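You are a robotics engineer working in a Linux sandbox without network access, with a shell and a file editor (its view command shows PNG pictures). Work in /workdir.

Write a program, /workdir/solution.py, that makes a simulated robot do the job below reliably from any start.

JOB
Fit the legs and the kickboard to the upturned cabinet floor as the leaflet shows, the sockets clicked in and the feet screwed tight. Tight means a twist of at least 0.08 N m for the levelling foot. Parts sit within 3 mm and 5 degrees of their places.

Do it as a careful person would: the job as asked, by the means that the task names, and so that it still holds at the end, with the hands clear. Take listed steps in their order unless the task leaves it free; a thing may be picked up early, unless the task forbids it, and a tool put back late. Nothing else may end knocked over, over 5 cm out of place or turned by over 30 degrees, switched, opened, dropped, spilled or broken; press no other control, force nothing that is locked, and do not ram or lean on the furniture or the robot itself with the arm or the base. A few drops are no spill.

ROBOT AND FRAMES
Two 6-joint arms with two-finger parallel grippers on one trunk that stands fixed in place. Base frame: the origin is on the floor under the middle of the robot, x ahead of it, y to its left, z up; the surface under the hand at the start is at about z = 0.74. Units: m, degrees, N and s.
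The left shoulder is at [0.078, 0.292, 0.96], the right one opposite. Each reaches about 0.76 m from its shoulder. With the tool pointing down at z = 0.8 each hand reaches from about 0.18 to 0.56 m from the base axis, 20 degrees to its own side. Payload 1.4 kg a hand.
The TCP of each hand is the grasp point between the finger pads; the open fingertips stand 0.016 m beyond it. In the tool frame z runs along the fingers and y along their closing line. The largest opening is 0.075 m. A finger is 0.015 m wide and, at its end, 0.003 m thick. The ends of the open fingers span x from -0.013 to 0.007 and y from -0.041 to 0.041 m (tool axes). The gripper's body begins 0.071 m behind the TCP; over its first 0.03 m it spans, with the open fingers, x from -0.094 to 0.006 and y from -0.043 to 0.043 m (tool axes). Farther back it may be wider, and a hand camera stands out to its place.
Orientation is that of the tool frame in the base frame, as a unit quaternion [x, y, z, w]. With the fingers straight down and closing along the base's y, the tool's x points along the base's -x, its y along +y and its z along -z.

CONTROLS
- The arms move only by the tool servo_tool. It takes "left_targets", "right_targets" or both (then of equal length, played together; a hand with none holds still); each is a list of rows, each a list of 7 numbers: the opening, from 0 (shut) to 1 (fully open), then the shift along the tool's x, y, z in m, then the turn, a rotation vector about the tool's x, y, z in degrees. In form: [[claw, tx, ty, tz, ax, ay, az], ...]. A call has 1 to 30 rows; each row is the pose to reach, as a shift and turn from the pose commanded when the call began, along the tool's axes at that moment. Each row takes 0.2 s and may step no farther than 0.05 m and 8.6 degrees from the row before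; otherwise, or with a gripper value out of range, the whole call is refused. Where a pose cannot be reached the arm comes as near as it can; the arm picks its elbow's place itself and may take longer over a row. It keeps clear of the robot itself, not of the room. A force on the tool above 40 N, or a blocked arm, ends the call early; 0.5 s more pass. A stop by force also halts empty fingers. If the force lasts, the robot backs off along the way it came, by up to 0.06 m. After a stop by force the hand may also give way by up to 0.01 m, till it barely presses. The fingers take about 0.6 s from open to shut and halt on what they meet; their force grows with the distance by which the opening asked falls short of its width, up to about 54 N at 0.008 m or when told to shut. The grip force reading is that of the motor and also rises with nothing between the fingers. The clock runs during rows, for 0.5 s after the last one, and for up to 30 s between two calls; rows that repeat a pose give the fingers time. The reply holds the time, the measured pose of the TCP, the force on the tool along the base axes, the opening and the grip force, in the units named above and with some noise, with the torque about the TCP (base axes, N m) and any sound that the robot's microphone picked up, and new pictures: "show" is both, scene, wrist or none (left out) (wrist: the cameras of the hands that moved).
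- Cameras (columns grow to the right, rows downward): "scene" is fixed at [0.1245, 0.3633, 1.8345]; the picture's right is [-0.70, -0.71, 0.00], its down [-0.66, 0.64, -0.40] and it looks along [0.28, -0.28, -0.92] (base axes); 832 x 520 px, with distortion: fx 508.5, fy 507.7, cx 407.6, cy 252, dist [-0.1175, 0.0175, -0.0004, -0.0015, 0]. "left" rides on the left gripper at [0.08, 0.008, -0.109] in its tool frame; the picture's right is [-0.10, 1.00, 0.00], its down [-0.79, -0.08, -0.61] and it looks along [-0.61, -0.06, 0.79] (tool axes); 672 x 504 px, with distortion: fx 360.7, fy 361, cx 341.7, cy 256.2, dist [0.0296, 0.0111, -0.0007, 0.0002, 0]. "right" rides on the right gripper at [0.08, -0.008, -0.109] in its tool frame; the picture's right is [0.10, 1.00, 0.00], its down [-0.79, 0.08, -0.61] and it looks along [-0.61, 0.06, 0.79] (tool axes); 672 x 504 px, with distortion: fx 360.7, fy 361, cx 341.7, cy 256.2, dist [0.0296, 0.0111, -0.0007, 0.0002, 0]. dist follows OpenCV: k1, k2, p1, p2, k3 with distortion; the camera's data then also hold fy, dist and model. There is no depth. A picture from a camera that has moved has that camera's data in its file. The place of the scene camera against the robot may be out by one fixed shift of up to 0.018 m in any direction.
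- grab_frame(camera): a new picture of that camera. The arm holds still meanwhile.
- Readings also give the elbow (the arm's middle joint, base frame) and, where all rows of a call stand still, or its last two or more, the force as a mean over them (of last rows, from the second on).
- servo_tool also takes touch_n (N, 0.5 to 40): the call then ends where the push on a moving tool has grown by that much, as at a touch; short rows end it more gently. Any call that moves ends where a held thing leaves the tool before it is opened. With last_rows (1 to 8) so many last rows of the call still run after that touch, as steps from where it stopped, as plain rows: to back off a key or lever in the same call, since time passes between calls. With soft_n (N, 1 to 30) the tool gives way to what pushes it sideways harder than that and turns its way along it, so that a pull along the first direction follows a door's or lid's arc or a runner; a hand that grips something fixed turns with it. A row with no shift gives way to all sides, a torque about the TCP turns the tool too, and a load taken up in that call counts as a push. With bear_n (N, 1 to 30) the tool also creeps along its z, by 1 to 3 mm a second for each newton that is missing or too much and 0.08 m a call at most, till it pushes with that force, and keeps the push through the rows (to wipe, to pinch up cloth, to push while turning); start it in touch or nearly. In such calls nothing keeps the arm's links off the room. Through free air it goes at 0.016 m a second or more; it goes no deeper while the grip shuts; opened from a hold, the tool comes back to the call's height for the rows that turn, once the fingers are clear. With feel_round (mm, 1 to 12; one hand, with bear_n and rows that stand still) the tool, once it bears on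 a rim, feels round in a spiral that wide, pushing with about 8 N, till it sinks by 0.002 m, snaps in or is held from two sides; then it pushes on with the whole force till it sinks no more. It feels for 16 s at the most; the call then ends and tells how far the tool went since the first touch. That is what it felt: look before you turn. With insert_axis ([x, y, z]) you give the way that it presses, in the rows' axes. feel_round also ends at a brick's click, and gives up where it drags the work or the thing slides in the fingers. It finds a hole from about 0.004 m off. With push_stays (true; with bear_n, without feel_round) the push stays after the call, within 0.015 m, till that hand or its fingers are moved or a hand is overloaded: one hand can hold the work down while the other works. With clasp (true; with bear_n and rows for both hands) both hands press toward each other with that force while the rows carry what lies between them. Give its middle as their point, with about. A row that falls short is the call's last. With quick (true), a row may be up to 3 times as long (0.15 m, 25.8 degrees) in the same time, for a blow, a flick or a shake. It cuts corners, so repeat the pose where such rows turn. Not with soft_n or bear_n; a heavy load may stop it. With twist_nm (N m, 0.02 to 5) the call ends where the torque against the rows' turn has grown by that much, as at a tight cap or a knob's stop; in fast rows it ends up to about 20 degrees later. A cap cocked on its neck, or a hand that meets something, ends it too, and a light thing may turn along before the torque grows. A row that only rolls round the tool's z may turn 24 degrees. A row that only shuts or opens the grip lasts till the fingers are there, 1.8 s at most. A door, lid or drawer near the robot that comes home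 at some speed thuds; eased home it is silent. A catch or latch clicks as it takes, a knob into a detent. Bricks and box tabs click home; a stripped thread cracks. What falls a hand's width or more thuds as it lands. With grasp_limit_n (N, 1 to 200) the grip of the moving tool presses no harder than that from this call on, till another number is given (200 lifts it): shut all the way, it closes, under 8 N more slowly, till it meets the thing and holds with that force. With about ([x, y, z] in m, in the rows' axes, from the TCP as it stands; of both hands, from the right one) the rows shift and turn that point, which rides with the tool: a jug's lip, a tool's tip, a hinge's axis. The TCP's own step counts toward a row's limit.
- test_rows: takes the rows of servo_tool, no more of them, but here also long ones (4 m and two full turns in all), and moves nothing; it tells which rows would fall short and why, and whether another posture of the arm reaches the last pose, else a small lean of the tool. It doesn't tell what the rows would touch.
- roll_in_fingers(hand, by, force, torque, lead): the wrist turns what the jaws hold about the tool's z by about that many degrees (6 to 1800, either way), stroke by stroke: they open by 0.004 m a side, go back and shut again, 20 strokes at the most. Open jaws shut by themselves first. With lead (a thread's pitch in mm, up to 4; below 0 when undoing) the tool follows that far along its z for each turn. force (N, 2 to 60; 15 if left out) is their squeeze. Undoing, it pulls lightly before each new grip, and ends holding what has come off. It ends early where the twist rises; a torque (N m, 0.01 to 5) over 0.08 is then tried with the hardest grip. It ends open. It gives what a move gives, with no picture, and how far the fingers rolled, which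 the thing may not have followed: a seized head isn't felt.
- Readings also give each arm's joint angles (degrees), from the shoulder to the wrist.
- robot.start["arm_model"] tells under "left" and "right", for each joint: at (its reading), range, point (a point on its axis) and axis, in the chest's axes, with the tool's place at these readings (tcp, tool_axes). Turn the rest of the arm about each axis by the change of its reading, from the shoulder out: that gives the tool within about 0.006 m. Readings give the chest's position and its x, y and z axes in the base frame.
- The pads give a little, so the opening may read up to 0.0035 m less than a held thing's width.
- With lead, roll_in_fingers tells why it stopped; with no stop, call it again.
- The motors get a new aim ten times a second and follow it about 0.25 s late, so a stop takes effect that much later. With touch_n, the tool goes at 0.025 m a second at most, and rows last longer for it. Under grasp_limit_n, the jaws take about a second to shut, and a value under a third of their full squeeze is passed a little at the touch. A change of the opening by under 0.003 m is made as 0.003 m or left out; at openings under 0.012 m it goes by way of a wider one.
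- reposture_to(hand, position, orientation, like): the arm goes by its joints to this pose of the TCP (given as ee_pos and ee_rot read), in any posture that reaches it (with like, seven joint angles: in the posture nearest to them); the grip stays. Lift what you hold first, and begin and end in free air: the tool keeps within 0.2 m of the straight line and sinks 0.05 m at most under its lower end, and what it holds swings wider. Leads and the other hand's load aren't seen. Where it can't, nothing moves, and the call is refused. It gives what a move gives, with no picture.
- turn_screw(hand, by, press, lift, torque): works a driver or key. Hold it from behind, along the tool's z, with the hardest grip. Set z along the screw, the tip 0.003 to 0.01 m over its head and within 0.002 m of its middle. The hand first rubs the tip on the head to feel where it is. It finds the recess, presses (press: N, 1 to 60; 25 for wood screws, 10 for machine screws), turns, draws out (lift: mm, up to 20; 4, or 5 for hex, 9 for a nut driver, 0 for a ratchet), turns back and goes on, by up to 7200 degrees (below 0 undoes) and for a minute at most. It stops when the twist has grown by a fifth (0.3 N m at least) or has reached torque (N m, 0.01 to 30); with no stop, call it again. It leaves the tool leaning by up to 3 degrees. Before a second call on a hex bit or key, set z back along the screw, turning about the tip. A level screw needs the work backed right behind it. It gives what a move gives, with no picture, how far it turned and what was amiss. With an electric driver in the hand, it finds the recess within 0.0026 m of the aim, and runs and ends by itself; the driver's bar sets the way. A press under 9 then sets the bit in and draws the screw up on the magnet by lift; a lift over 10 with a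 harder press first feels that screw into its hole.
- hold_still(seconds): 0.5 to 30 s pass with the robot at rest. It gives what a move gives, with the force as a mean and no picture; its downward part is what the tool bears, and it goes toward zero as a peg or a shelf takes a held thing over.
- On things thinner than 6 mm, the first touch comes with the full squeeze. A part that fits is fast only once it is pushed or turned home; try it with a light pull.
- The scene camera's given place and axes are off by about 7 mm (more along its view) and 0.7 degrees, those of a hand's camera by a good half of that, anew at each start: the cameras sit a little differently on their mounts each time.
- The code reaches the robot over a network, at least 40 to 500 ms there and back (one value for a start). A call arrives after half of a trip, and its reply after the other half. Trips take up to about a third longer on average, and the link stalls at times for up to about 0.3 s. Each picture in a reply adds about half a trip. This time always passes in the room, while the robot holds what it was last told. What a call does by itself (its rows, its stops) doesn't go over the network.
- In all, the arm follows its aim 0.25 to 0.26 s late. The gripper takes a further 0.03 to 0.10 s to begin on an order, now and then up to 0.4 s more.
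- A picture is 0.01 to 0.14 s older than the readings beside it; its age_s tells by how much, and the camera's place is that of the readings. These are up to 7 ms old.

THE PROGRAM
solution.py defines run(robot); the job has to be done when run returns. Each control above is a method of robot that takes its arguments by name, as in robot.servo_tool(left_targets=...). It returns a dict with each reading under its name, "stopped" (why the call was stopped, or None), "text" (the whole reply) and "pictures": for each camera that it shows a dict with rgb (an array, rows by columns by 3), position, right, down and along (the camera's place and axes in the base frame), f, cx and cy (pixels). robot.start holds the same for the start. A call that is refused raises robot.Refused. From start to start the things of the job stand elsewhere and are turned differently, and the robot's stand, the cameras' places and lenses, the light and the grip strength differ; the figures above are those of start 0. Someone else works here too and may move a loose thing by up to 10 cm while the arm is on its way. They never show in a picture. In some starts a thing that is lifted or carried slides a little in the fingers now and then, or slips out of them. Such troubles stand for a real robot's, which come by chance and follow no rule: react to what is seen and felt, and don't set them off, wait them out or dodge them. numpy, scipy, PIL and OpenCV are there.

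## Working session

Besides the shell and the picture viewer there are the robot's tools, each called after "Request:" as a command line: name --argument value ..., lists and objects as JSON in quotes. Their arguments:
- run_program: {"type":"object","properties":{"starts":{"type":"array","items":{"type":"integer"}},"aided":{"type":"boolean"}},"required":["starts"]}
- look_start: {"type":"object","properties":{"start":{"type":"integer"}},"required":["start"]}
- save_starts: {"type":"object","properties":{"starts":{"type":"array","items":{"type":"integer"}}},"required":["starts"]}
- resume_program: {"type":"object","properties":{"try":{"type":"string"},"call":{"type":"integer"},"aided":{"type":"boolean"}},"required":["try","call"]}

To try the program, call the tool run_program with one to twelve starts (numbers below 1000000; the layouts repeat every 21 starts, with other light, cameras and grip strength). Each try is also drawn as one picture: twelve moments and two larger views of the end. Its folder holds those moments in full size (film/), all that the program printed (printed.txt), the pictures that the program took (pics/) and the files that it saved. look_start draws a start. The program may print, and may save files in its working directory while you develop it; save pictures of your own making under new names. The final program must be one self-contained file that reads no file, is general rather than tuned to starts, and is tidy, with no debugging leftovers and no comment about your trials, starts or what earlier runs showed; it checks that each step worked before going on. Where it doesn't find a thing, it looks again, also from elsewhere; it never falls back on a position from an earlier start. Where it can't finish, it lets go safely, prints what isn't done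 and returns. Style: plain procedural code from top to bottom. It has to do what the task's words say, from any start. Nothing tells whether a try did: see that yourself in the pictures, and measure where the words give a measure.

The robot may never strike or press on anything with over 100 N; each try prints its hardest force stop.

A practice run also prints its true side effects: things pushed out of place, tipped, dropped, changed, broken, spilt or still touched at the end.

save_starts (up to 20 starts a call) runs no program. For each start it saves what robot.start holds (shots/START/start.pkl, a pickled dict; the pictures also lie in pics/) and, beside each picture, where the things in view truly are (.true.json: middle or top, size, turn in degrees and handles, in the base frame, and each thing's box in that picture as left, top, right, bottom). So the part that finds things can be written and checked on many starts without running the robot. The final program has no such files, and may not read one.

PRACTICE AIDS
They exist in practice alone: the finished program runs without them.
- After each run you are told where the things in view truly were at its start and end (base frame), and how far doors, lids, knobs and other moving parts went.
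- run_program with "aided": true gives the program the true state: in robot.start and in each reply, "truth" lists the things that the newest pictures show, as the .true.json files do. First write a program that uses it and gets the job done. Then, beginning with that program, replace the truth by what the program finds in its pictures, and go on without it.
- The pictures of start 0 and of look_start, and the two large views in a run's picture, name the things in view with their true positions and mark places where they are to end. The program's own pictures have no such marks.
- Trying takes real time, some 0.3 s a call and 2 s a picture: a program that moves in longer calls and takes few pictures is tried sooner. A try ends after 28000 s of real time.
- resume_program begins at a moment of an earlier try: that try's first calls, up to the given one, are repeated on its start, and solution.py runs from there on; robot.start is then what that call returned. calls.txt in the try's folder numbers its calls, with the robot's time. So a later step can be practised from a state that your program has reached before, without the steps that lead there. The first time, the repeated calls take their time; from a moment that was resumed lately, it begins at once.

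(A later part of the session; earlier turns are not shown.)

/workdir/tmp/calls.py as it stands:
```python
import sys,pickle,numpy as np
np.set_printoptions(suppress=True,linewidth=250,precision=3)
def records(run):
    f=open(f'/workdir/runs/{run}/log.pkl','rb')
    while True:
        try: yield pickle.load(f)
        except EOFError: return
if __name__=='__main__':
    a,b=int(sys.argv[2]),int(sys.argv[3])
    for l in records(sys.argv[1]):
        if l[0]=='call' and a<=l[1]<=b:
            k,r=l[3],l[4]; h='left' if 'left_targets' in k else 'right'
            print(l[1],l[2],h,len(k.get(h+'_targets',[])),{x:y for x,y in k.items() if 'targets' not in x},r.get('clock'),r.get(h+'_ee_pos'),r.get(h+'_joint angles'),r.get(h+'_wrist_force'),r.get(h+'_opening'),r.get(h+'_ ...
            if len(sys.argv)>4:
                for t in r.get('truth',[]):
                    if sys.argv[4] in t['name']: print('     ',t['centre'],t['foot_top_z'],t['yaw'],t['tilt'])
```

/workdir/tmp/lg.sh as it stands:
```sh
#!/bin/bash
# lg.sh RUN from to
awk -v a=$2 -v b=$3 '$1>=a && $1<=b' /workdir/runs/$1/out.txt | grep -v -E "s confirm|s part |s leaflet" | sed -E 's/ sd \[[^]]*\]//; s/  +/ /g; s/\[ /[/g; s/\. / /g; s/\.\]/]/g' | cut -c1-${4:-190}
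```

```bash
cd /workdir; cat src/p80_board.py src/p90_run.py src/p40_moving.py
```

```text
# ---------------------------------------------------------------- the kickboard

RAILS = np.array([(-0.115, -0.01, 0.022), (0.115, -0.01, 0.022)])


def best_lookout(hand, groups, points):
    """A clear posture from which the camera measures groups of things best at two points.

    Distances from the camera come out less true, so it shouldn't look along the points' line.
    """
    postures = lookouts(hand, points.mean(0), (0.2, 0.45), 6000)
    postures = postures[room(hand, postures) > 0.04][:140]
    doubts = []
    for q in postures:
        view = view_from(hand, q)
        doubt = (0.003 * (view["pose"][:3, 3] - points.mean(0)) @ unit(points[1] - points[0])) ** 2
        for group in groups:
            others = drawn(*sum(groups, []), WORLD["floor"]) + sum(
                (other for other in groups if other is not group), [])
            edges, normals, _ = visible_edges(view, group, others, 14, 8.0)
            rows = edge_rows(view, edges, normals, points.mean(0))
            spreads = np.linalg.inv(rows.T @ rows + np.diag(spread(20, 5) ** -2))
            for point in points - points.mean(0):
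                carry = np.c_[np.eye(3), np.cross(point, np.eye(3))]
                doubt += np.trace(carry @ spreads @ carry.T)
        doubts.append(doubt)
    if not doubts:
        raise RuntimeError("the %s camera has no place to look from" % hand)
    dbg("lookout", len(doubts), np.sqrt(np.sort(doubts)[:3] / len(points)) / MM, (view_from(hand, postures[np.argmin(doubts)])["pose"][:3, 3] - points.mean(0)) / MM)  #D
    return postures[np.argmin(doubts)]


def floor_group():
    return floor_things(WORLD["floor"]["pose"]) + [
        t for t in obstacles() if "seat" in t and t["kind"] in ("socket", "leg")]


def sight_board(view, pose, with_floor):
    """The board's pose as a view has it; with the floor in view too, it is set against that."""
    board = {"kind": "board", "pose": pose}
    fits = []
    for sag in (0, 4, -4, 8, -8):
        fits.append(measure(view, dict(board, pose=pose @ frame(rot_y(sag * DEG))), spread(10, 4)))
        if fits[-1]["share"] > 0.68:
            break
    fit = better(*fits)
    if fit["share"] < 0.5:
        raise RuntimeError("the board isn't where it should be")
    if not with_floor:
        return fit["pose"]
    floor = floor_near(view, 2, [dict(board, pose=fit["pose"])])
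    return WORLD["floor"]["pose"] @ inverse(floor) @ fit["pose"]


def watch_board(hand, with_floor=True):
    """Measure the held board with the other hand's camera."""
    if not holds(hand, "board"):
        raise RuntimeError("the board has left the fingers")
    pose = sight_board(hand_view(other_hand(hand)), part_now(hand), with_floor)
    ARMS[hand]["held"]["grip"] = inverse(tool_now(hand)) @ pose


def show_board(hand, pose, groups):
    """Carry the board to a pose, and have the other hand's camera watch it."""
    park(other_hand(hand))
    travel(hand, joints_for(hand, tool_for(hand, pose)), 0.4)
    board = {"kind": "board", "pose": part_now(hand)}
    lookout = best_lookout(other_hand(hand), [[board]] + groups, apply(pose, RAILS))
    travel(other_hand(hand), lookout, rest=2)
    watch_board(hand, bool(groups))


def rail_misses(pose, target):
    """How far each of the board's rails is from its place, in the floor's axes."""
    return apply(inverse(WORLD["floor"]["pose"]) @ pose, RAILS) - apply(target, RAILS)


def slide_on(hand, target):
    """Lean the board on the clips' heads and let its rails down over them. Tells if both went."""
    for _ in range(6):
        waiting = WORLD["floor"]["pose"] @ shifted(target, (0, 0.005, FITS["board"][1]))
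        run_in(hand, joints_for(hand, tool_for(hand, waiting)))
        watch_board(hand)
        miss = rail_misses(part_now(hand), target)
        dbg("waiting", (miss / MM).round(1).tolist())  #D
        if abs(miss[:, 0].mean()) < 0.002 and np.ptp(miss[:, 1:], axis=0).max() < 0.004:
            break
    for height, push in ((0.028, 0), (0.022, 0), (0.016, 0), (0.011, 0), (0.005, 0), (-0.001, 2)):
        floor = WORLD["floor"]["pose"]
        lower(hand, floor @ target, height, push, -1.5 * floor[:3, 1] * (height > 0.01), 0.001)
        watch_board(hand)
        miss = rail_misses(part_now(hand), target)
        dbg("sliding", height / MM, (miss / MM).round(1).tolist())  #D
        if miss[:, 2].max() > max(height + 0.007, 0.016):
            return False
    return miss[:, 2].max() < 0.004 and np.abs(miss[:, 1]).max() < 0.0055


def fit_board(hand):
    """Slide the held board down on the clips, and see that it stays."""
    board, target = ARMS[hand]["held"]["thing"], best_target(hand, 0)
    poses = WORLD["floor"]["pose"] @ shifted(target, box([0], (0.02, 0.014, 0.008), [0.045]))
    elbows = joints_for(hand, tool_for(hand, poses))[:, 2]
    show_board(hand, poses[np.minimum(elbows, 36 * DEG).argmax()], [floor_group()])
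    for _ in range(5):
        if slide_on(hand, target):
            break
        lower(hand, WORLD["floor"]["pose"] @ target, FITS["board"][1] + 0.006, 0)
        watch_board(hand)
    else:
        raise RuntimeError("the board doesn't go down on the clips")
    let_go(hand)
    board["pose"] = sight_board(hand_view(other_hand(hand)), board["pose"], True)
    dbg("board", (rail_misses(board["pose"], target) / MM).round(1).tolist())  #D
    if seated_pose("board", 0, inverse(WORLD["floor"]["pose"]) @ board["pose"]) is None:
        raise RuntimeError("the board hasn't stayed in its place")
    board["seat"] = 0


# ---------------------------------------------------------------- the job

STEPS = {"socket": (0, 1, 2, 3), "leg": (0, 1, 2, 3), "clip": (2, 3), "foot": (0, 1, 2, 3),
         "board": (0,)}


def glance():
    """Take the floor's place from the first pictures, if they show it."""
    for hand in HANDS:
        view = hand_view(hand, WORLD["reply"])
        fit = None if WORLD["floor"] else sight_floor(view)
        if fit:
            know_floor(view, fit)


def take_stock():
    """Calibrate the arms, if they aren't yet, and find all things anew."""
    for hand in HANDS:
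        if not ARMS[hand]["calibrated"]:
            park(other_hand(hand))
            calibration_tour(hand)
    survey()


def free_seats(kind):
    return [seat for seat in STEPS[kind] if not fitted(kind, seat)]


def loose_feet():
    return [foot for foot in things_of("foot") if "seat" in foot and not foot.get("tight")]


def next_step():
    """Do the next thing that the leaflet asks for."""
    WORLD["plan"] = {}
    if loose_feet():
        screw_tight(loose_feet()[0])
        return
    kind = next(kind for kind in STEPS if free_seats(kind))
    plan = next_move(kind, free_seats(kind))
    dbg_plan(plan)  #D
    WORLD["plan"] = plan
    if not pick(plan):
        return
    if plan["seat"] is None:
        put_down(plan["hand"], plan["pose"])
    elif kind == "board":
        fit_board(plan["hand"])
    else:
        fit_part(plan["hand"], plan["seat"])


def set_aside(hand):
    """Put down what the hand still holds: in a good place, or else straight below."""
    kind = ARMS[hand]["held"]["thing"]["kind"]
    try:
        if on_thread(hand):
            let_go(hand)
        else:
            lift_clear(hand)
            put_down(hand)
    except RuntimeError:
        if ARMS[hand]["held"] and holds(hand, kind):
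            lowest = apply(part_now(hand), corners(kind))[:, 2].min()
            glide(hand, shifted(tool_now(hand), (TABLE - lowest) * UP), 0.2, touch_n=4)


def empty_hands():
    for hand, arm in ARMS.items():
        if arm["held"] and holds(hand, arm["held"]["thing"]["kind"]):
            set_aside(hand)
        arm["held"] = None
        if arm["claw"] < 0.5:
            set_claw(hand, min(max(arm["opening"] + 0.02, 0.045), WIDEST))
            glide(hand, raised(hand, 0.04))


def undone():
    missing = ["%d x %s not fitted" % (len(free_seats(kind)), kind) for kind in STEPS if free_seats(kind)]
    return missing + ["a foot not tight"] * len(loose_feet())


def run(robot):
    begin(robot)
    glance()
    dbg_resume(robot)  #D
    troubles = 0
    for _ in range(100):
        try:
            if WORLD["known"]:
                dbg_state("step")  #D
                next_step()
            else:
                empty_hands()
                take_stock()
        except (RuntimeError, robot.Refused) as trouble:
            print("Trouble: %s." % trouble)
            dbg("TROUBLE", trouble)  #D
            WORLD["failed"] += [tool_now(hand) for hand in HANDS]
            WORLD["known"], troubles = False, troubles + 1
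        if troubles > 12 or not undone():
            break
    try:
        empty_hands()
        for hand in HANDS:
            park(hand)
    except (RuntimeError, robot.Refused) as trouble:
        print("The hands aren't clear: %s." % trouble)
    print("Not done: " + ", ".join(undone()) + "." if undone() else "All parts are fitted.")
# ---------------------------------------------------------------- moving

WORLD = {}
ARMS = {}
STIFFNESS = np.array([80.0, 80.0, 80.0, 12.0, 10.0, 10.0])
FRICTION = np.array([0.42, 1.35, 1.05, 1.05, 0.95, 0.68]) * DEG
RUN_UP = np.array([1.0, 1.8, 1.5, -3.0, 1.6, 1.3]) * DEG
# A joint may run on to its aim, so on the way over things none is led downward.
NOT_DOWN = np.array([np.inf, 0, 0, np.inf, np.inf, np.inf])
STRAIGHT = 42 * DEG
WIDEST = 0.075
BOARD_WEIGHT = 3.2


def picture_pose(picture):
    turn = Rotation.from_matrix(np.c_[picture["right"], picture["down"], picture["along"]])
    return frame(turn.as_matrix(), picture["position"])


def read_joints(hand, reply):
    """The joint readings, sharpened by the finer reading of the tool's pose."""
    q = np.array(reply[hand + "_joint angles"])[[0, 1, 3, 4, 5, 6]] * DEG
    read = STANCE[hand] @ frame(Rotation.from_quat(reply[hand + "_ee_rot"]).as_matrix(),
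                                reply[hand + "_ee_pos"])
    scale = spread(0.1, 0.08)
    rows = np.vstack([jacobian(hand, q) / scale[:, None], np.eye(6) / (0.04 * DEG)])
    misses = np.r_[step_between(tool_at(hand, q), read) / scale, np.zeros(6)]
    return q + np.linalg.lstsq(rows, misses, rcond=None)[0]


def begin(robot):
    WORLD.update(robot=robot, reply=robot.start, things=[], sightings=[], sounds="", floor=None,
                 views=[], failed=[], plan={}, known=False, ground=None, slack=0.0,
                 random=np.random.default_rng(0),
                 white={hand: np.full(3, 180.0) for hand in HANDS})
    for hand in HANDS:
        STANCE[hand] = np.eye(4)
        q = read_joints(hand, robot.start)
        ARMS[hand] = {
            "q": q, "aim": q, "sure": False, "way": np.zeros(6), "claw": 1.0, "held": None,
            "opening": WIDEST, "errors": ERRORS.copy(), "calibrated": False,
            "drag": np.c_[np.zeros(6), FRICTION],
            "doubt": np.tile(np.diag([0.7, 0.2]) ** 2, (6, 1, 1)),
            "picture": robot.start["pictures"][hand],
            "seat": inverse(tool_at(hand, q)) @ picture_pose(robot.start["pictures"][hand])}


def burden(hand, q):
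    """How far the weight of the board, if the hand holds it, bends each joint."""
    held = ARMS[hand]["held"]
    if not held or held["thing"]["kind"] != "board":
        return np.zeros(6)
    middle = apply(tool_at(hand, q) @ held["grip"], 0.055 * UP)
    return jacobian(hand, q, middle)[2] * BOARD_WEIGHT / STIFFNESS


def lag_of(hand):
    """How far each joint trails its aim, apart from its sag."""
    arm = ARMS[hand]
    return arm["aim"] - arm["q"] - arm["drag"][:, 0] - burden(hand, arm["q"])


def note(reply):
    """Take over the readings of a reply."""
    WORLD["reply"] = reply
    WORLD["sounds"] += str(reply.get("heard") or "")
    for hand, arm in ARMS.items():
        arm["q"] = read_joints(hand, reply)
        arm["opening"] = reply[hand + "_opening"]
        arm["way"] = np.tanh(3 * lag_of(hand) / FRICTION)
    return reply


def posture(hand):
    """The true joint angles."""
    arm = ARMS[hand]
    return arm["q"] + joint_error(hand, arm["q"], arm["way"], arm["errors"])


def tool_now(hand):
    return tool_at(hand, posture(hand))


def as_read(hand, q, way=0.0):
    errors = ARMS[hand]["errors"]
    return q - joint_error(hand, q - errors[:6], way, errors)


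def row_lengths(hand, postures):
    """The length of each step between postures, in rows at full speed."""
    tools = tool_at(hand, postures)
    steps = step_between(tools[:-1], tools[1:])
    return np.maximum(np.linalg.norm(steps[:, :3], axis=1) / 0.042,
                      np.linalg.norm(steps[:, 3:], axis=1) / (7.5 * DEG))


def rows_through(hand, aims):
    """The aims with as many more between them as the robot needs."""
    rows = []
    for last, aim in zip([ARMS[hand]["aim"]] + aims, aims):
        size = 4 * row_lengths(hand, np.linspace(last, aim, 5)).max()
        rows += list(np.linspace(last, aim, int(size) + 2)[1:])
    return rows


def paced(hand, path, paces):
    """Postures, one a row, along a path; they keep under its paces, start gently and end gently."""
    along = np.r_[0, np.cumsum(row_lengths(hand, path) + 1e-9)]
    limits = np.ones(len(path)) * paces
    limits[[0, -1]] = np.minimum(limits[[0, -1]], 0.15)
    speeds = np.sqrt((limits ** 2 + 0.4 * np.abs(along[:, None] - along)).min(1))
    times = np.r_[0, np.cumsum(2 * np.diff(along) / (speeds[1:] + speeds[:-1]))]
    ticks = np.linspace(0, times[-1], int(times[-1]) + 2)[1:]
    return np.column_stack([np.interp(ticks, times, angles) for angles in path.T])


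def send(hand, aims, claw=None, **options):
    """Play joint aims, one a row.

    The robot's own aim isn't sure after a stop, a nearly straight elbow or a joint at its limit.
    """
    arm = ARMS[hand]
    arm["claw"] = arm["claw"] if claw is None else float(np.clip(claw, 0, 1))
    aims = np.clip(bent(aims, LOWEST[2]), LOWEST - 3 * DEG, HIGHEST + 3 * DEG)
    arm["sure"] &= aims[:, 2].min() > STRAIGHT and leeway(aims).min() > 0
    while len(aims):
        steps = inverse(tool_at(hand, arm["aim"])) @ tool_at(hand, aims[:30])
        turns = vector_of(steps[:, :3, :3]) / DEG
        count = np.cumprod(np.linalg.norm(turns, axis=1) < 90).sum()
        rows = np.c_[np.full(len(steps), arm["claw"]), steps[:, :3, 3], turns][:count]
        extra = {key: value for key, value in options.items() if key != "show" or count == len(aims)}
        reply = WORLD["robot"].servo_tool(**{hand + "_targets": rows.tolist()}, **extra)
        arm["aim"], aims = aims[count - 1], aims[count:]
        if reply["stopped"]:
            arm["aim"], arm["sure"] = read_joints(hand, reply), False
            return note(reply)
        note(reply)
        if any(key.startswith(hand + " hand out of reach") for key in reply):
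            far = row_lengths(hand, np.array([arm["q"], arm["aim"]]))[0] > 0.75
            arm["aim"] = arm["q"]
            reply = dict(take_aim(hand), stopped="out of reach" if far else None, pictures={})
            if far:
                return reply
            aims = np.array(rows_through(hand, list(aims)))
    return reply


def friction_share(hand, q):
    """The friction in the second joint grows with its load."""
    return np.where(np.arange(6) == 1, 0.3 + 0.085 * np.abs(weight_torques(hand, q)), 1.0)


def learn_drag(hand, before, sides):
    """Update the sag and friction of the joints that were just driven to these sides."""
    arm = ARMS[hand]
    went = (arm["q"] - before) * sides / DEG
    lag = arm["aim"] - arm["q"] - burden(hand, arm["q"])
    for j in np.nonzero(sides)[0]:
        doubt = arm["doubt"][j] + np.diag([0.04, 0.005])
        row = np.array([1.0, sides[j] * friction_share(hand, arm["q"])[j]])
        miss = lag[j] - row @ arm["drag"][j]
        if went[j] > 0.35 or miss * sides[j] > 0:
            gain = doubt @ row / (row @ doubt @ row + 0.3 ** 2)
            arm["drag"][j] += gain * miss
            doubt = doubt - np.outer(gain, row @ doubt)
        arm["drag"][j, 1] = np.clip(arm["drag"][j, 1], 0.5 * FRICTION[j], 1.6 * FRICTION[j])
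        arm["doubt"][j] = doubt


def follow(hand, postures, claw=None, load=0.0, rest=1, lead=np.inf, **options):
    """Move through true postures, one a row, leading each joint by its friction, up to lead.

    load holds joint torques to add; rest is the number of rows for which the last one is kept.
    """
    arm = ARMS[hand]
    if arm["q"][2] < 17 * DEG:
        take_aim(hand)
    last, way, aims = posture(hand), np.zeros(6), []
    for q in np.atleast_2d(postures):
        moves = np.abs(q - last) > 0.1 * DEG
        way = np.where(moves, np.sign(q - last), way)
        side = np.where(way != 0, way, arm["way"])
        friction = arm["drag"][:, 1] * friction_share(hand, q) * (side + way) / 2
        aims.append(as_read(hand, q, side) + arm["drag"][:, 0] + np.minimum(friction, lead)
                    + load / STIFFNESS + burden(hand, q))
        last = np.where(moves, q, last)
    rest += 3 * (aims[-1][2] < STRAIGHT)
    return send(hand, np.array(rows_through(hand, aims) + aims[-1:] * rest), claw, **options)


def sweep(hand, postures, pace, **options):
    """Move smoothly through postures."""
    return follow(hand, paced(hand, filled([posture(hand), *postures]), pace), **options)


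def filled(postures):
    """The postures with more between them, in small steps."""
    return np.vstack([np.linspace(a, b, int(np.abs(a - b).max() / (2 * DEG)) + 2)
                      for a, b in zip(postures, postures[1:])])


def glide(hand, goal, pace=0.3, **options):
    """Move the tool along the straight way to a pose."""
    start = tool_now(hand)
    poses = [moved(start, part * step_between(start, goal)) for part in np.linspace(0, 1, 7)[1:]]
    return sweep(hand, joints_for(hand, np.array(poses)), pace, **options)


def run_in(hand, q, joints=1.0, **options):
    """Come down to a posture with a run-up for the joints; from rest they would jump."""
    start = q - joints * RUN_UP
    check_aim(hand)
    unhindered(hand, sweep(hand, [start], 0.25))
    before = ARMS[hand]["q"]
    reply = unhindered(hand, follow(hand, np.linspace(start, q, 6)[1:], rest=2, **options))
    if q[2] > 34 * DEG:
        learn_drag(hand, before, np.sign(joints * RUN_UP))
    return reply


def trim(hand, point, miss, **options):
    """Make up for a level miss of a point by the wrist alone, which stops more exactly."""
    q = posture(hand)
    q[3:5] -= np.linalg.solve(jacobian(hand, q, point)[:2, 3:5], miss[:2])
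    return run_in(hand, q, np.array([0, 0, 0, 0.6, 1, 0]), **options)


def relax(hand, **options):
    """Stop pushing."""
    return follow(hand, posture(hand), **options)


def set_claw(hand, opening, rows=4, **options):
    return send(hand, np.array([ARMS[hand]["aim"]] * rows), opening / WIDEST, **options)


def take_aim(hand):
    """Give the arm a known aim again, where it stands, with the elbow bent the usual way."""
    arm, robot = ARMS[hand], WORLD["robot"]
    aim = bent(arm["q"] + arm["drag"][:, 0] + burden(hand, arm["q"]), 28 * DEG)
    tool = inverse(STANCE[hand]) @ tool_at(hand, aim)
    try:
        reply = robot.reposture_to(hand=hand, position=tool[:3, 3].tolist(),
                                   orientation=Rotation.from_matrix(tool[:3, :3]).as_quat().tolist(),
                                   like=np.insert(aim / DEG, 2, 0).tolist())
    except robot.Refused:
        dbg("take_aim refused", (aim / DEG).round())  #D
        return WORLD["reply"]
    dbg("resync", hand[0], ((arm["aim"] - aim) / DEG).round(1), ((read_joints(hand, reply) - arm["q"]) / DEG).round(1))  #D
    arm["aim"], arm["sure"] = aim, True
    return note(reply)


def check_aim(hand):
    """Renew an aim that isn't sure, or lies farther off than the arm's friction explains."""
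    arm = ARMS[hand]
    if not arm["sure"] or (np.abs(lag_of(hand)) > arm["drag"][:, 1] + 0.9 * DEG).any():
        take_aim(hand)
```

```bash
cd /workdir/tmp; export OMP_NUM_THREADS=1 OPENBLAS_NUM_THREADS=1; cat ez.py; python3 ez.py 040_start49 99 99 | head -120
```

```text
from calls import records
import re,sys
T={}; run=sys.argv[1]
for l in records(run):
    if l[0]=='call' and l[4].get('truth') and l[2]!='grab_frame':
        t=[t for t in l[4]['truth'] if 'kick' in t['name']]
        if t: T[l[1]]=(t[0]['centre'][0],t[0]['centre'][2],t[0]['foot_top_z'][0],t[0]['tilt'],round(l[4]['left_joint angles'][3]))
k=0
for l in open(f'/workdir/runs/{run}/out.txt'):
    if ' ease ' in l or 'lifted' in l:
        k+=1
        if int(sys.argv[2])<k<int(sys.argv[3]): continue
        m=re.search(r'tcp \[(.*?)\] err \[(.*?)\].*F \[(.*?)\].* o (\S+)',l); n=int(l.split()[0])
        print(n,l.split()[2][:2],' '.join(m[1].split()[::2]),'|',' '.join(m[2].split()[:3:2]),'|F',' '.join(m[3].split()[::2]),'o',m[4],T.get(n))
    elif re.search('PLAN|TROUB|lookout|waiting|sliding',l): print(l.strip()[:130])
58 187s PLAN socket [681. 414. 758.] tilt 0 left seat None slant 40 pad [ 0.  0. 30.] [-11.  68.  54.  19.  87.  -4.] to [384.  31
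65 li 675.5 805. | -0.7 -6.5 |F -0.3 -4.5 o 44.5 (0.659, 0.803, 0.746, 0, 52)
77 260s PLAN socket [384.  30. 775.] tilt 0 right seat 3 slant 15 pad [ 0.  0. 29.] [46. 47. 82. 37. 90.  1.]
87 li 380.5 821.2 | -0.8 -5.3 |F 0. -4.1 o 43.3 (0.659, 0.803, 0.746, 0, 74)
101 316s PLAN socket [389. 313. 758.] tilt 0 left seat 2 slant 10 pad [ 0.  0. 28.] [ -1.  29. 119.  24.  84. -34.]
109 li 388.7 809.9 | 3.3 -1. |F 0.7 -4.1 o 43.3 (0.659, 0.803, 0.746, 0, 116)
122 367s PLAN socket [512. 480. 759.] tilt 0 left seat 1 slant 10 pad [ 0.  0. 28.] [-21.  59.  64.  48.  89.  -8.]
130 li 509.3 807.3 | 1.2 -3.7 |F 0.5 -4.3 o 44.8 (0.659, 0.803, 0.746, 0, 62)
147 422s PLAN socket [490. 322. 758.] tilt 0 left seat 0 slant 10 pad [ 0.  0. 28.] [-3. 47. 88. 36. 92. 10.]
154 li 485.3 805.4 | 1.4 -3.6 |F -0.6 -3.3 o 41.8 (0.659, 0.803, 0.746, 0, 85)
165 464s PLAN leg [745. 217. 787.] tilt 0 left seat None slant 54 pad [ 0.  0. 85.] [ 8. 70. 45. 11. 93.  2.] to [383.  29. 756.] 
166 474s PLAN leg [747. 218. 787.] tilt 0 left seat None slant 54 pad [ 0.  0. 85.] [ 8. 71. 43. 13. 97.  5.] to [382.  99. 756.] 
173 li 739.6 851.5 | -1.7 -12.5 |F -0.7 -4.4 o 31.2 (0.659, 0.803, 0.746, 0, 38)
185 520s PLAN leg [643. 301. 787.] tilt 0 left seat 3 slant 30 pad [ 0.  0. 61.] [ 1. 61. 55. 35. 96. 12.]
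191 li 638.9 830.5 | -0.4 -10.3 |F -0.5 -4.2 o 30.8 (0.659, 0.803, 0.746, 0, 49)
205 567s PLAN leg [570. 342. 787.] tilt 0 left seat 2 slant 15 pad [ 0.  0. 60.] [-5. 58. 59. 49. 89. -2.]
212 li 564.3 830.8 | -0.5 -8.2 |F -1.2 -4.8 o 30.8 (0.659, 0.803, 0.746, 0, 56)
226 616s PLAN leg [435.  98. 803.] tilt 0 left seat 1 slant 10 pad [ 0.  0. 60.] [ 29.  41.  85.  45.  87. -16.]
227 622s PLAN leg [433.  98. 803.] tilt 0 left seat 1 slant 10 pad [ 0.  0. 60.] [28. 40. 86. 44. 91.  6.]
233 li 430.8 850.6 | 0.3 -6.8 |F -0.4 -4.5 o 30.8 (0.659, 0.803, 0.746, 0, 82)
249 669s PLAN leg [373. 411. 786.] tilt 0 left seat 0 slant 10 pad [ 0.  0. 60.] [-19.  25. 116.  29.  90.  -2.]
256 li 371.2 839.1 | 2.2 -3.1 |F 0.3 -4.8 o 31.2 (0.659, 0.803, 0.746, 0, 113)
270 717s PLAN clip [ 437. -322.  747.] tilt 0 right seat 3 slant 20 pad [ 0.  0. 14.] [ -1.  34. 114.  19. 105.  48.]
277 li 437.6 791.1 | 0.3 -3.5 |F 0.2 -4.8 o 39.5 (0.659, 0.803, 0.746, 0, 75)
292 773s PLAN clip [ 457. -200.  748.] tilt 0 right seat None slant 12 pad [ 0.  0. 16.] [14. 43. 97. 34. 99. 53.] to [385.  31. 7
300 li 453.1 793.5 | -0.7 -3.3 |F -0.8 -3.6 o 39.1 (0.659, 0.803, 0.746, 0, 74)
311 817s PLAN clip [385.  32. 764.] tilt 0 left seat 2 slant 12 pad [ 0.  0. 13.] [ 40.  44.  92.  37.  80. -50.]
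320 li 384.5 808.1 | 1.4 -4.4 |F 0. -4. o 40.7 (0.659, 0.803, 0.746, 0, 88)
340 885s PLAN foot [ 343. -288.  772.] tilt 0 right seat 3 slant 20 pad [ 0.  0. 53.] [  2.  10. 140.  11.  89.  -3.]
348 li 338.3 832. | 0.3 -2.6 |F -0.1 -5.1 o 52.4 (0.659, 0.803, 0.746, 0, 74)
432 1160s PLAN foot [ 435. -118.  772.] tilt 0 left seat 2 slant 25 pad [ 0.  0. 53.] [48. 61. 56. 38. 90.  2.]
444 li 430.3 826.7 | 0.9 -8.9 |F -0.6 -3.7 o 52.4 (0.659, 0.803, 0.746, 0, 54)
512 1397s PLAN foot [ 535. -373.  772.] tilt 0 right seat 1 slant 10 pad [ 0.  0. 52.] [-8. 56. 65. 51. 89. -5.]
522 li 532. 830.1 | -1.1 -5.3 |F 1.3 -3.8 o 52.4 (0.659, 0.803, 0.746, 0, 74)
590 1627s PLAN foot [ 330. -128.  772.] tilt 0 left seat 0 slant 10 pad [ 0.  0. 52.] [58. 63. 49. 58. 88. -8.]
603 li 327.9 826.8 | -0.3 -9.1 |F -0.4 -5.1 o 52.8 (0.659, 0.803, 0.746, 0, 44)
670 1853s PLAN board [660.  70. 804.] tilt 1 left seat 0 slant 45 pad [-10.   0. 105.] [ 12.  79.  14.  76.  46. -74.]
670 1853s lookout 140 [1.18 1.26 1.3 ] [-219.68   83.09  122.35]
678 ea 644.7 859. | 0. 0. |F -6.7 1. o 19.8 (0.653, 0.803, 0.745, 8, 44)
679 ea 642.2 861.5 | -0.5 -3.5 |F 17.4 -1.7 o 18.6 (0.651, 0.803, 0.745, 10, 44)
680 ea 642.2 861.8 | 1.5 -9.2 |F 15.2 -5.4 o 18.6 (0.651, 0.803, 0.745, 10, 44)
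681 ea 641.9 862.4 | -0.8 -14.6 |F -0.7 -10.4 o 18.6 (0.651, 0.803, 0.745, 10, 44)
682 ea 640.8 867.6 | -3.9 -15.4 |F -10.5 -11. o 17.9 (0.65, 0.809, 0.741, 11, 40)
683 ea 640.3 866.6 | -6.3 -22.4 |F -15.2 -7.8 o 17.5 (0.65, 0.809, 0.74, 11, 35)
684 ea 642. 890.8 | -6.6 -4.2 |F 3. -5.4 o 16 (0.658, 0.831, 0.761, 19, 30)
686 li 634. 896.9 | -4. -26. |F -2.8 -5.8 o 16 (0.647, 0.838, 0.769, 17, 26)
686 1889s TROUBLE the board doesn't come up
687 li 621.8 894.5 | -5.3 -26.5 |F 5.2 -7.3 o 16 (0.632, 0.833, 0.767, 13, 28)
759 2157s TROUBLE a board isn't to be found
823 2435s TROUBLE a board isn't to be found
883 2708s TROUBLE a board isn't to be found
941 2970s TROUBLE a board isn't to be found
1000 3241s TROUBLE a board isn't to be found
1063 3519s TROUBLE a board isn't to be found
1122 3796s TROUBLE a board isn't to be found
1184 4070s TROUBLE a board isn't to be found
1242 4343s TROUBLE a board isn't to be found
1305 4624s TROUBLE a board isn't to be found
1366 4892s TROUBLE a board isn't to be found
1426 5154s TROUBLE a board isn't to be found
```

```bash
cd /workdir/tmp; export OMP_NUM_THREADS=1 OPENBLAS_NUM_THREADS=1; cat q7.py; python3 q7.py 040_start49 672 696; bash lg.sh 040_start49 670 700 220; python3 ez.py 039_start7 0 0 | tail -40
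```

```text
from calls import *
import sys
a,b=int(sys.argv[2]),int(sys.argv[3])
for l in records(sys.argv[1]):
    if l[0]=='call' and a<=l[1]<=b and l[2]!='grab_frame':
        k,r=l[3],l[4]; h='left' if 'left_targets' in k or k.get('hand')=='left' else 'right'
        t=[t for t in r.get('truth',[]) if 'kick' in t['name']]
        print(l[1],l[2][:4],h[0],len(k.get(h+'_targets',[])),r[h+'_ee_pos'],[round(x) for x in r[h+'_joint angles']],[round(x) for x in r[h+'_wrist_force']],round(r[h+'_opening']*1e3),[(x['centre'],x['foot_top_z'][0],x['yaw'],x['tilt']) for x in t],(r['stopped'] or '')[28:60],[x[:40] for x in r if 'reach' in x])
672 serv l 18 [0.579, 0.1304, 0.9852] [15, 27, 0, 83, 21, 86, 21] [0, -1, 3] 45 [([0.659, 0.08, 0.803], 0.746, -90.0, 0)]  []
673 serv l 17 [0.6446, 0.1136, 0.9185] [12, 55, 0, 47, 43, 54, -69] [-13, 1, -2] 45 [([0.659, 0.08, 0.803], 0.746, -90.0, 0)]  []
674 serv l 4 [0.6535, 0.1079, 0.9149] [11, 59, 0, 42, 44, 50, -78] [-11, 0, -1] 45 [([0.659, 0.08, 0.803], 0.746, -90.0, 0)]  []
675 serv l 3 [0.6484, 0.1128, 0.906] [10, 59, 0, 43, 46, 49, -79] [-3, -1, 1] 45 [([0.659, 0.08, 0.803], 0.746, -90.0, 0)]  []
676 serv l 7 [0.648, 0.1045, 0.8809] [12, 61, 0, 45, 43, 51, -78] [0, 1, 4] 45 [([0.659, 0.08, 0.803], 0.746, -90.0, 0)]  []
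677 serv l 8 [0.6525, 0.0937, 0.8576] [13, 64, 0, 44, 39, 52, -77] [-11, 3, 1] 45 [([0.659, 0.08, 0.803], 0.746, -90.0, 0)]  []
678 serv l 6 [0.6502, 0.0917, 0.8597] [13, 64, 0, 44, 40, 51, -76] [-4, 2, 2] 20 [([0.653, 0.078, 0.803], 0.745, -90.0, 8)]  []
679 serv l 3 [0.6472, 0.0904, 0.8622] [13, 63, 0, 44, 41, 50, -76] [17, -2, -2] 19 [([0.651, 0.077, 0.803], 0.745, -90.0, 10)]  []
680 serv l 2 [0.6472, 0.0905, 0.8625] [13, 63, 0, 44, 41, 50, -76] [15, -2, -5] 19 [([0.651, 0.077, 0.803], 0.745, -90.0, 10)]  []
681 serv l 5 [0.6471, 0.0905, 0.8632] [13, 63, 0, 44, 41, 51, -76] [0, -1, -10] 19 [([0.651, 0.077, 0.803], 0.745, -90.0, 10)]  []
682 serv l 5 [0.6463, 0.0991, 0.8687] [12, 64, 0, 40, 46, 52, -76] [-9, 1, -10] 18 [([0.65, 0.08, 0.809], 0.741, -90.0, 11)]  []
683 serv l 5 [0.6462, 0.0989, 0.8677] [12, 66, 0, 35, 50, 52, -76] [-16, 3, -8] 18 [([0.65, 0.08, 0.809], 0.74, -90.0, 11)]  []
684 serv l 6 [0.6478, 0.0969, 0.8921] [12, 67, 0, 30, 54, 51, -76] [13, -3, -3] 16 [([0.658, 0.077, 0.831], 0.761, -91.0, 19)]  []
685 serv l 6 [0.6479, 0.0969, 0.8923] [12, 67, 0, 29, 54, 51, -76] [0, 0, -7] 16 [([0.658, 0.077, 0.832], 0.761, -91.0, 19)]  []
686 serv l 9 [0.6388, 0.1108, 0.8976] [11, 67, 0, 26, 60, 50, -78] [-2, 0, -6] 16 [([0.647, 0.091, 0.838], 0.769, -91.0, 17)]  []
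687 serv l 9 [0.6262, 0.1373, 0.8949] [9, 66, 0, 28, 65, 50, -80] [5, -2, -6] 16 [([0.632, 0.118, 0.833], 0.767, -91.0, 13)]  []
688 serv l 9 [0.6216, 0.1403, 0.8903] [9, 65, 0, 30, 65, 51, -80] [-5, 1, -3] 16 [([0.628, 0.123, 0.831], 0.768, -90.0, 13)] : the force on the tool changed  []
689 serv l 4 [0.6213, 0.1394, 0.8906] [9, 65, 0, 30, 66, 51, -80] [-2, 0, -1] 45 [([0.62, 0.122, 0.825], 0.767, -91.0, 19)]  []
690 serv l 8 [0.6212, 0.1608, 0.9241] [6, 65, 0, 23, 73, 48, -84] [-7, 0, 0] 45 [([0.584, 0.122, 0.791], 0.762, -87.0, 73)]  []
691 repo l 0 [0.6129, 0.16, 0.9039] [6, 65, 0, 28, 71, 48, -84] [11, 0, 1] 45 [([0.584, 0.122, 0.791], 0.762, -87.0, 73)]  []
692 serv l 15 [0.4307, 0.4337, 1.2242] [-22, 3, 0, 58, 64, 78, -28] [4, 0, 6] 45 [([0.584, 0.122, 0.791], 0.762, -87.0, 73)]  []
693 serv l 9 [0.2725, 0.4583, 1.2875] [-36, -25, 0, 73, 60, 91, -2] [2, -1, 4] 45 [([0.584, 0.122, 0.791], 0.762, -87.0, 73)]  []
694 serv r 15 [0.3404, -0.3086, 0.9901] [7, -22, 0, 126, 41, 110, 22] [0, -2, 3] 75 [([0.584, 0.122, 0.791], 0.762, -87.0, 73)]  []
695 serv r 10 [0.2153, -0.2489, 0.9914] [28, -24, 0, 120, 77, 110, 45] [2, -2, -2] 75 [([0.584, 0.122, 0.791], 0.762, -87.0, 73)]  []
696 serv r 14 [0.4063, -0.246, 0.9903] [18, 10, 0, 93, 70, 123, 87] [-6, -2, -2] 75 [([0.584, 0.122, 0.791], 0.762, -87.0, 73)]  []
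670 1853s STATE step
670 1853s PLAN board [660 70 804] tilt 1 left seat 0 slant 45 pad [-10 0 105] [12 79 14 76 46 -74]
670 1853s lookout 140 [1.18 1.26 1.3 ] [-219.68 83.09 122.35]
671 1853s resync l [0.2 -1.7 -0.8 1.7 -0.2 -0.5] [-0 0 -0 -0.1 0 -0.1]
672 1860s fit m board 0.98 81 d [-0.7 1.3 -2.8 -0.2 1.1 -0.5] at [659.7 71.1 743.4] -91.4 0.6
676 1870s poised 28 l tcp [642.9 98.9 880.3] err [-0.4 -0.3 0.5 0.1 0 0.2] lag [0.5 2 0.3 -1.1 0.8 0.6] F [0.5 0.9 2.8] T [-0.03, 0.1, -0.08] o 44.8 0.1
677 1872s at grasp l tcp [647.2 88.3 856.8] err [0 -0.1 2.6 0 -0.2 0 ] lag [0.5 2.2 -1.5 -1.3 0.8 0.7] F [-9.3 2.6 0.8] T [0.03, 0.09, -0.07] o 44.8 0
678 1874s shut l tcp [644.7 86.1 859 ] lag [0.3 0.9 -0.4 -1.6 1.1 -0.4] F [-6.7 1.7 1 ] T [0.15, 0.18, -0.19] o 19.8 23.9
678 1874s ease l tcp [644.7 86.1 859 ] err [0 0 0 0 0 0] lag [0.3 0.9 -0.4 -1.6 1.1 -0.4] F [-6.7 1.7 1 ] T [0.15, 0.18, -0.19] o 19.8 23.9
679 1876s ease l tcp [642.2 84.7 861.5] err [-0.5 -1.4 -3.5 -0.5 0.6 -0.1] lag [0.3 -3.8 0.1 -1.2 -0.3 -1.1] F [17.4 -2.5 -1.7] T [0.01, 0.59, -0.12] o 18.6 22.3
680 1877s ease l tcp [642.2 84.9 861.8] err [1.5 -1.2 -9.2 -0.4 0.5 -0.1] lag [0.4 -4.7 0.6 -0.9 0.1 -1.3] F [15.2 -2.1 -5.4] T [-0.19, 0.34, -0.03] o 18.6 21.9
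681 1878s ease l tcp [641.9 83.9 862.4] err [-0.8 -2.2 -14.6 0.2 0.5 0 ] lag [0.2 -4 -3.8 0.7 -0.6 -1.4] F [-0.7 -0.9 -10.4] T [-0.22, 0.22, -0.05] o 18.6 22.1
682 1880s ease l tcp [640.8 91.1 867.6] err [-3.9 5 -15.4 1.6 2 0.9] lag [-0.3 -3.2 -2.8 -2 -3.7 -1.4] F [-10.5 0.4 -11 ] T [-0.01, 0.17, -0.04] o 17.9 22.7
683 1882s ease l tcp [640.3 91.1 866.6] err [-6.3 5 -22.4 1.9 3.1 0.9] lag [-0.1 -1.3 -2.3 -2.6 -3.7 -1.4] F [-15.2 2.2 -7.8] T [0.09, 0.18, 0.0] o 17.5 24.4
684 1884s ease l tcp [642 89.3 890.8] err [-6.6 3.2 -4.2 0.8 2.2 0.1] lag [-0 -3.9 -0.9 -4.2 -2.5 -1 ] F [3 -0.8 -5.4] T [0.15, 0.2, 0.01] o 16 24
686 1889s lifted l tcp [634 102.7 896.9] err [-4 -0.1 -26 0.9 2.2 0 ] lag [-0.5 -1.9 -2.5 -0.7 -2.8 -1.1] F [-2.8 -0.5 -5.8] T [0.13, -0.02, 0.08] o 16 49.9
686 1889s TROUBLE the board doesn't come up
687 1892s lifted l tcp [621.8 129.3 894.5] err [-5.3 2.1 -26.5 1.1 3.3 0.3] lag [-0.4 -5.4 -0.5 -1.4 -3.1 -1.3] F [5.2 -1.4 -7.3] T [0.14, -0.05, 0.06] o 16 50
688 1892s ! servo_tool {'stopped': "stopped in row 1 (left hand): the force on the tool changed by as much as was asked; the commanded pose now lies on the row's line, as far along as the tool got", 'stopped in row 1 (le
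691 1897s resync l [-0.5 3.3 -4 4.6 0.4 -0.8] [0.2 -0.4 4.7 -1.2 0 0 ]
738 2086s PLAN board [659.  71. 802.] tilt 0 left seat 0 slant 45 pad [-10.   0. 105.] [ 12.  79.  14.  77.  46. -74.]
738 2086s lookout 140 [0.66 0.76 1.11] [-192.17  105.59  123.25]
745 ea 641.6 853.2 | 0. 0. |F -6.8 2.5 o 19.6 (0.651, 0.803, 0.745, 10, 45)
746 ea 642.1 856.2 | 2.5 -3. |F 11.5 -5.3 o 19.2 (0.651, 0.803, 0.745, 10, 45)
747 ea 641.6 856.9 | 3.9 -8.3 |F 21. -4.6 o 19.2 (0.651, 0.803, 0.745, 10, 46)
748 ea 642.1 857.5 | 2.4 -13.7 |F -6.1 -14.1 o 19.2 (0.651, 0.803, 0.745, 10, 44)
749 ea 642. 859.2 | 0.3 -18. |F -8.7 -13.6 o 18.9 (0.651, 0.804, 0.744, 10, 43)
750 ea 642. 858.8 | -1.7 -24.3 |F -11.9 -9.5 o 18.2 (0.651, 0.804, 0.744, 10, 38)
751 ea 632.6 880.5 | -13. -8.7 |F 2.5 -6.2 o 16.1 (0.646, 0.821, 0.752, 15, 32)
753 li 626.3 901.1 | -2.7 -11.2 |F -9.2 -6.1 o 15.7 (0.639, 0.843, 0.773, 15, 26)
755 2126s lookout 140 [1.09 1.12 1.17] [-271.4   -68.49  157.11]
762 2143s waiting [[-3.9, 4.0, 28.8], [-3.9, 3.4, 26.2]]
766 2149s waiting [[-2.4, 0.8, 30.0], [-2.4, 2.4, 27.4]]
770 2155s waiting [[-0.7, 6.3, 32.3], [-0.7, 5.6, 32.5]]
772 2158s sliding 28 [[-0.4, 0.7, 15.8], [-0.4, -2.7, 14.4]]
774 2161s sliding 22 [[0.6, 0.2, 12.3], [0.6, -0.9, 10.3]]
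776 2164s sliding 16 [[0.4, 0.9, 9.6], [0.4, -1.7, 8.6]]
778 2167s sliding 11 [[0.5, 1.9, 3.2], [0.5, -2.0, 2.8]]
780 2169s sliding 5 [[0.8, -1.4, 1.0], [0.7, 1.4, -0.1]]
782 2172s sliding -1 [[0.6, 0.2, -1.3], [0.6, -0.5, 0.3]]
```

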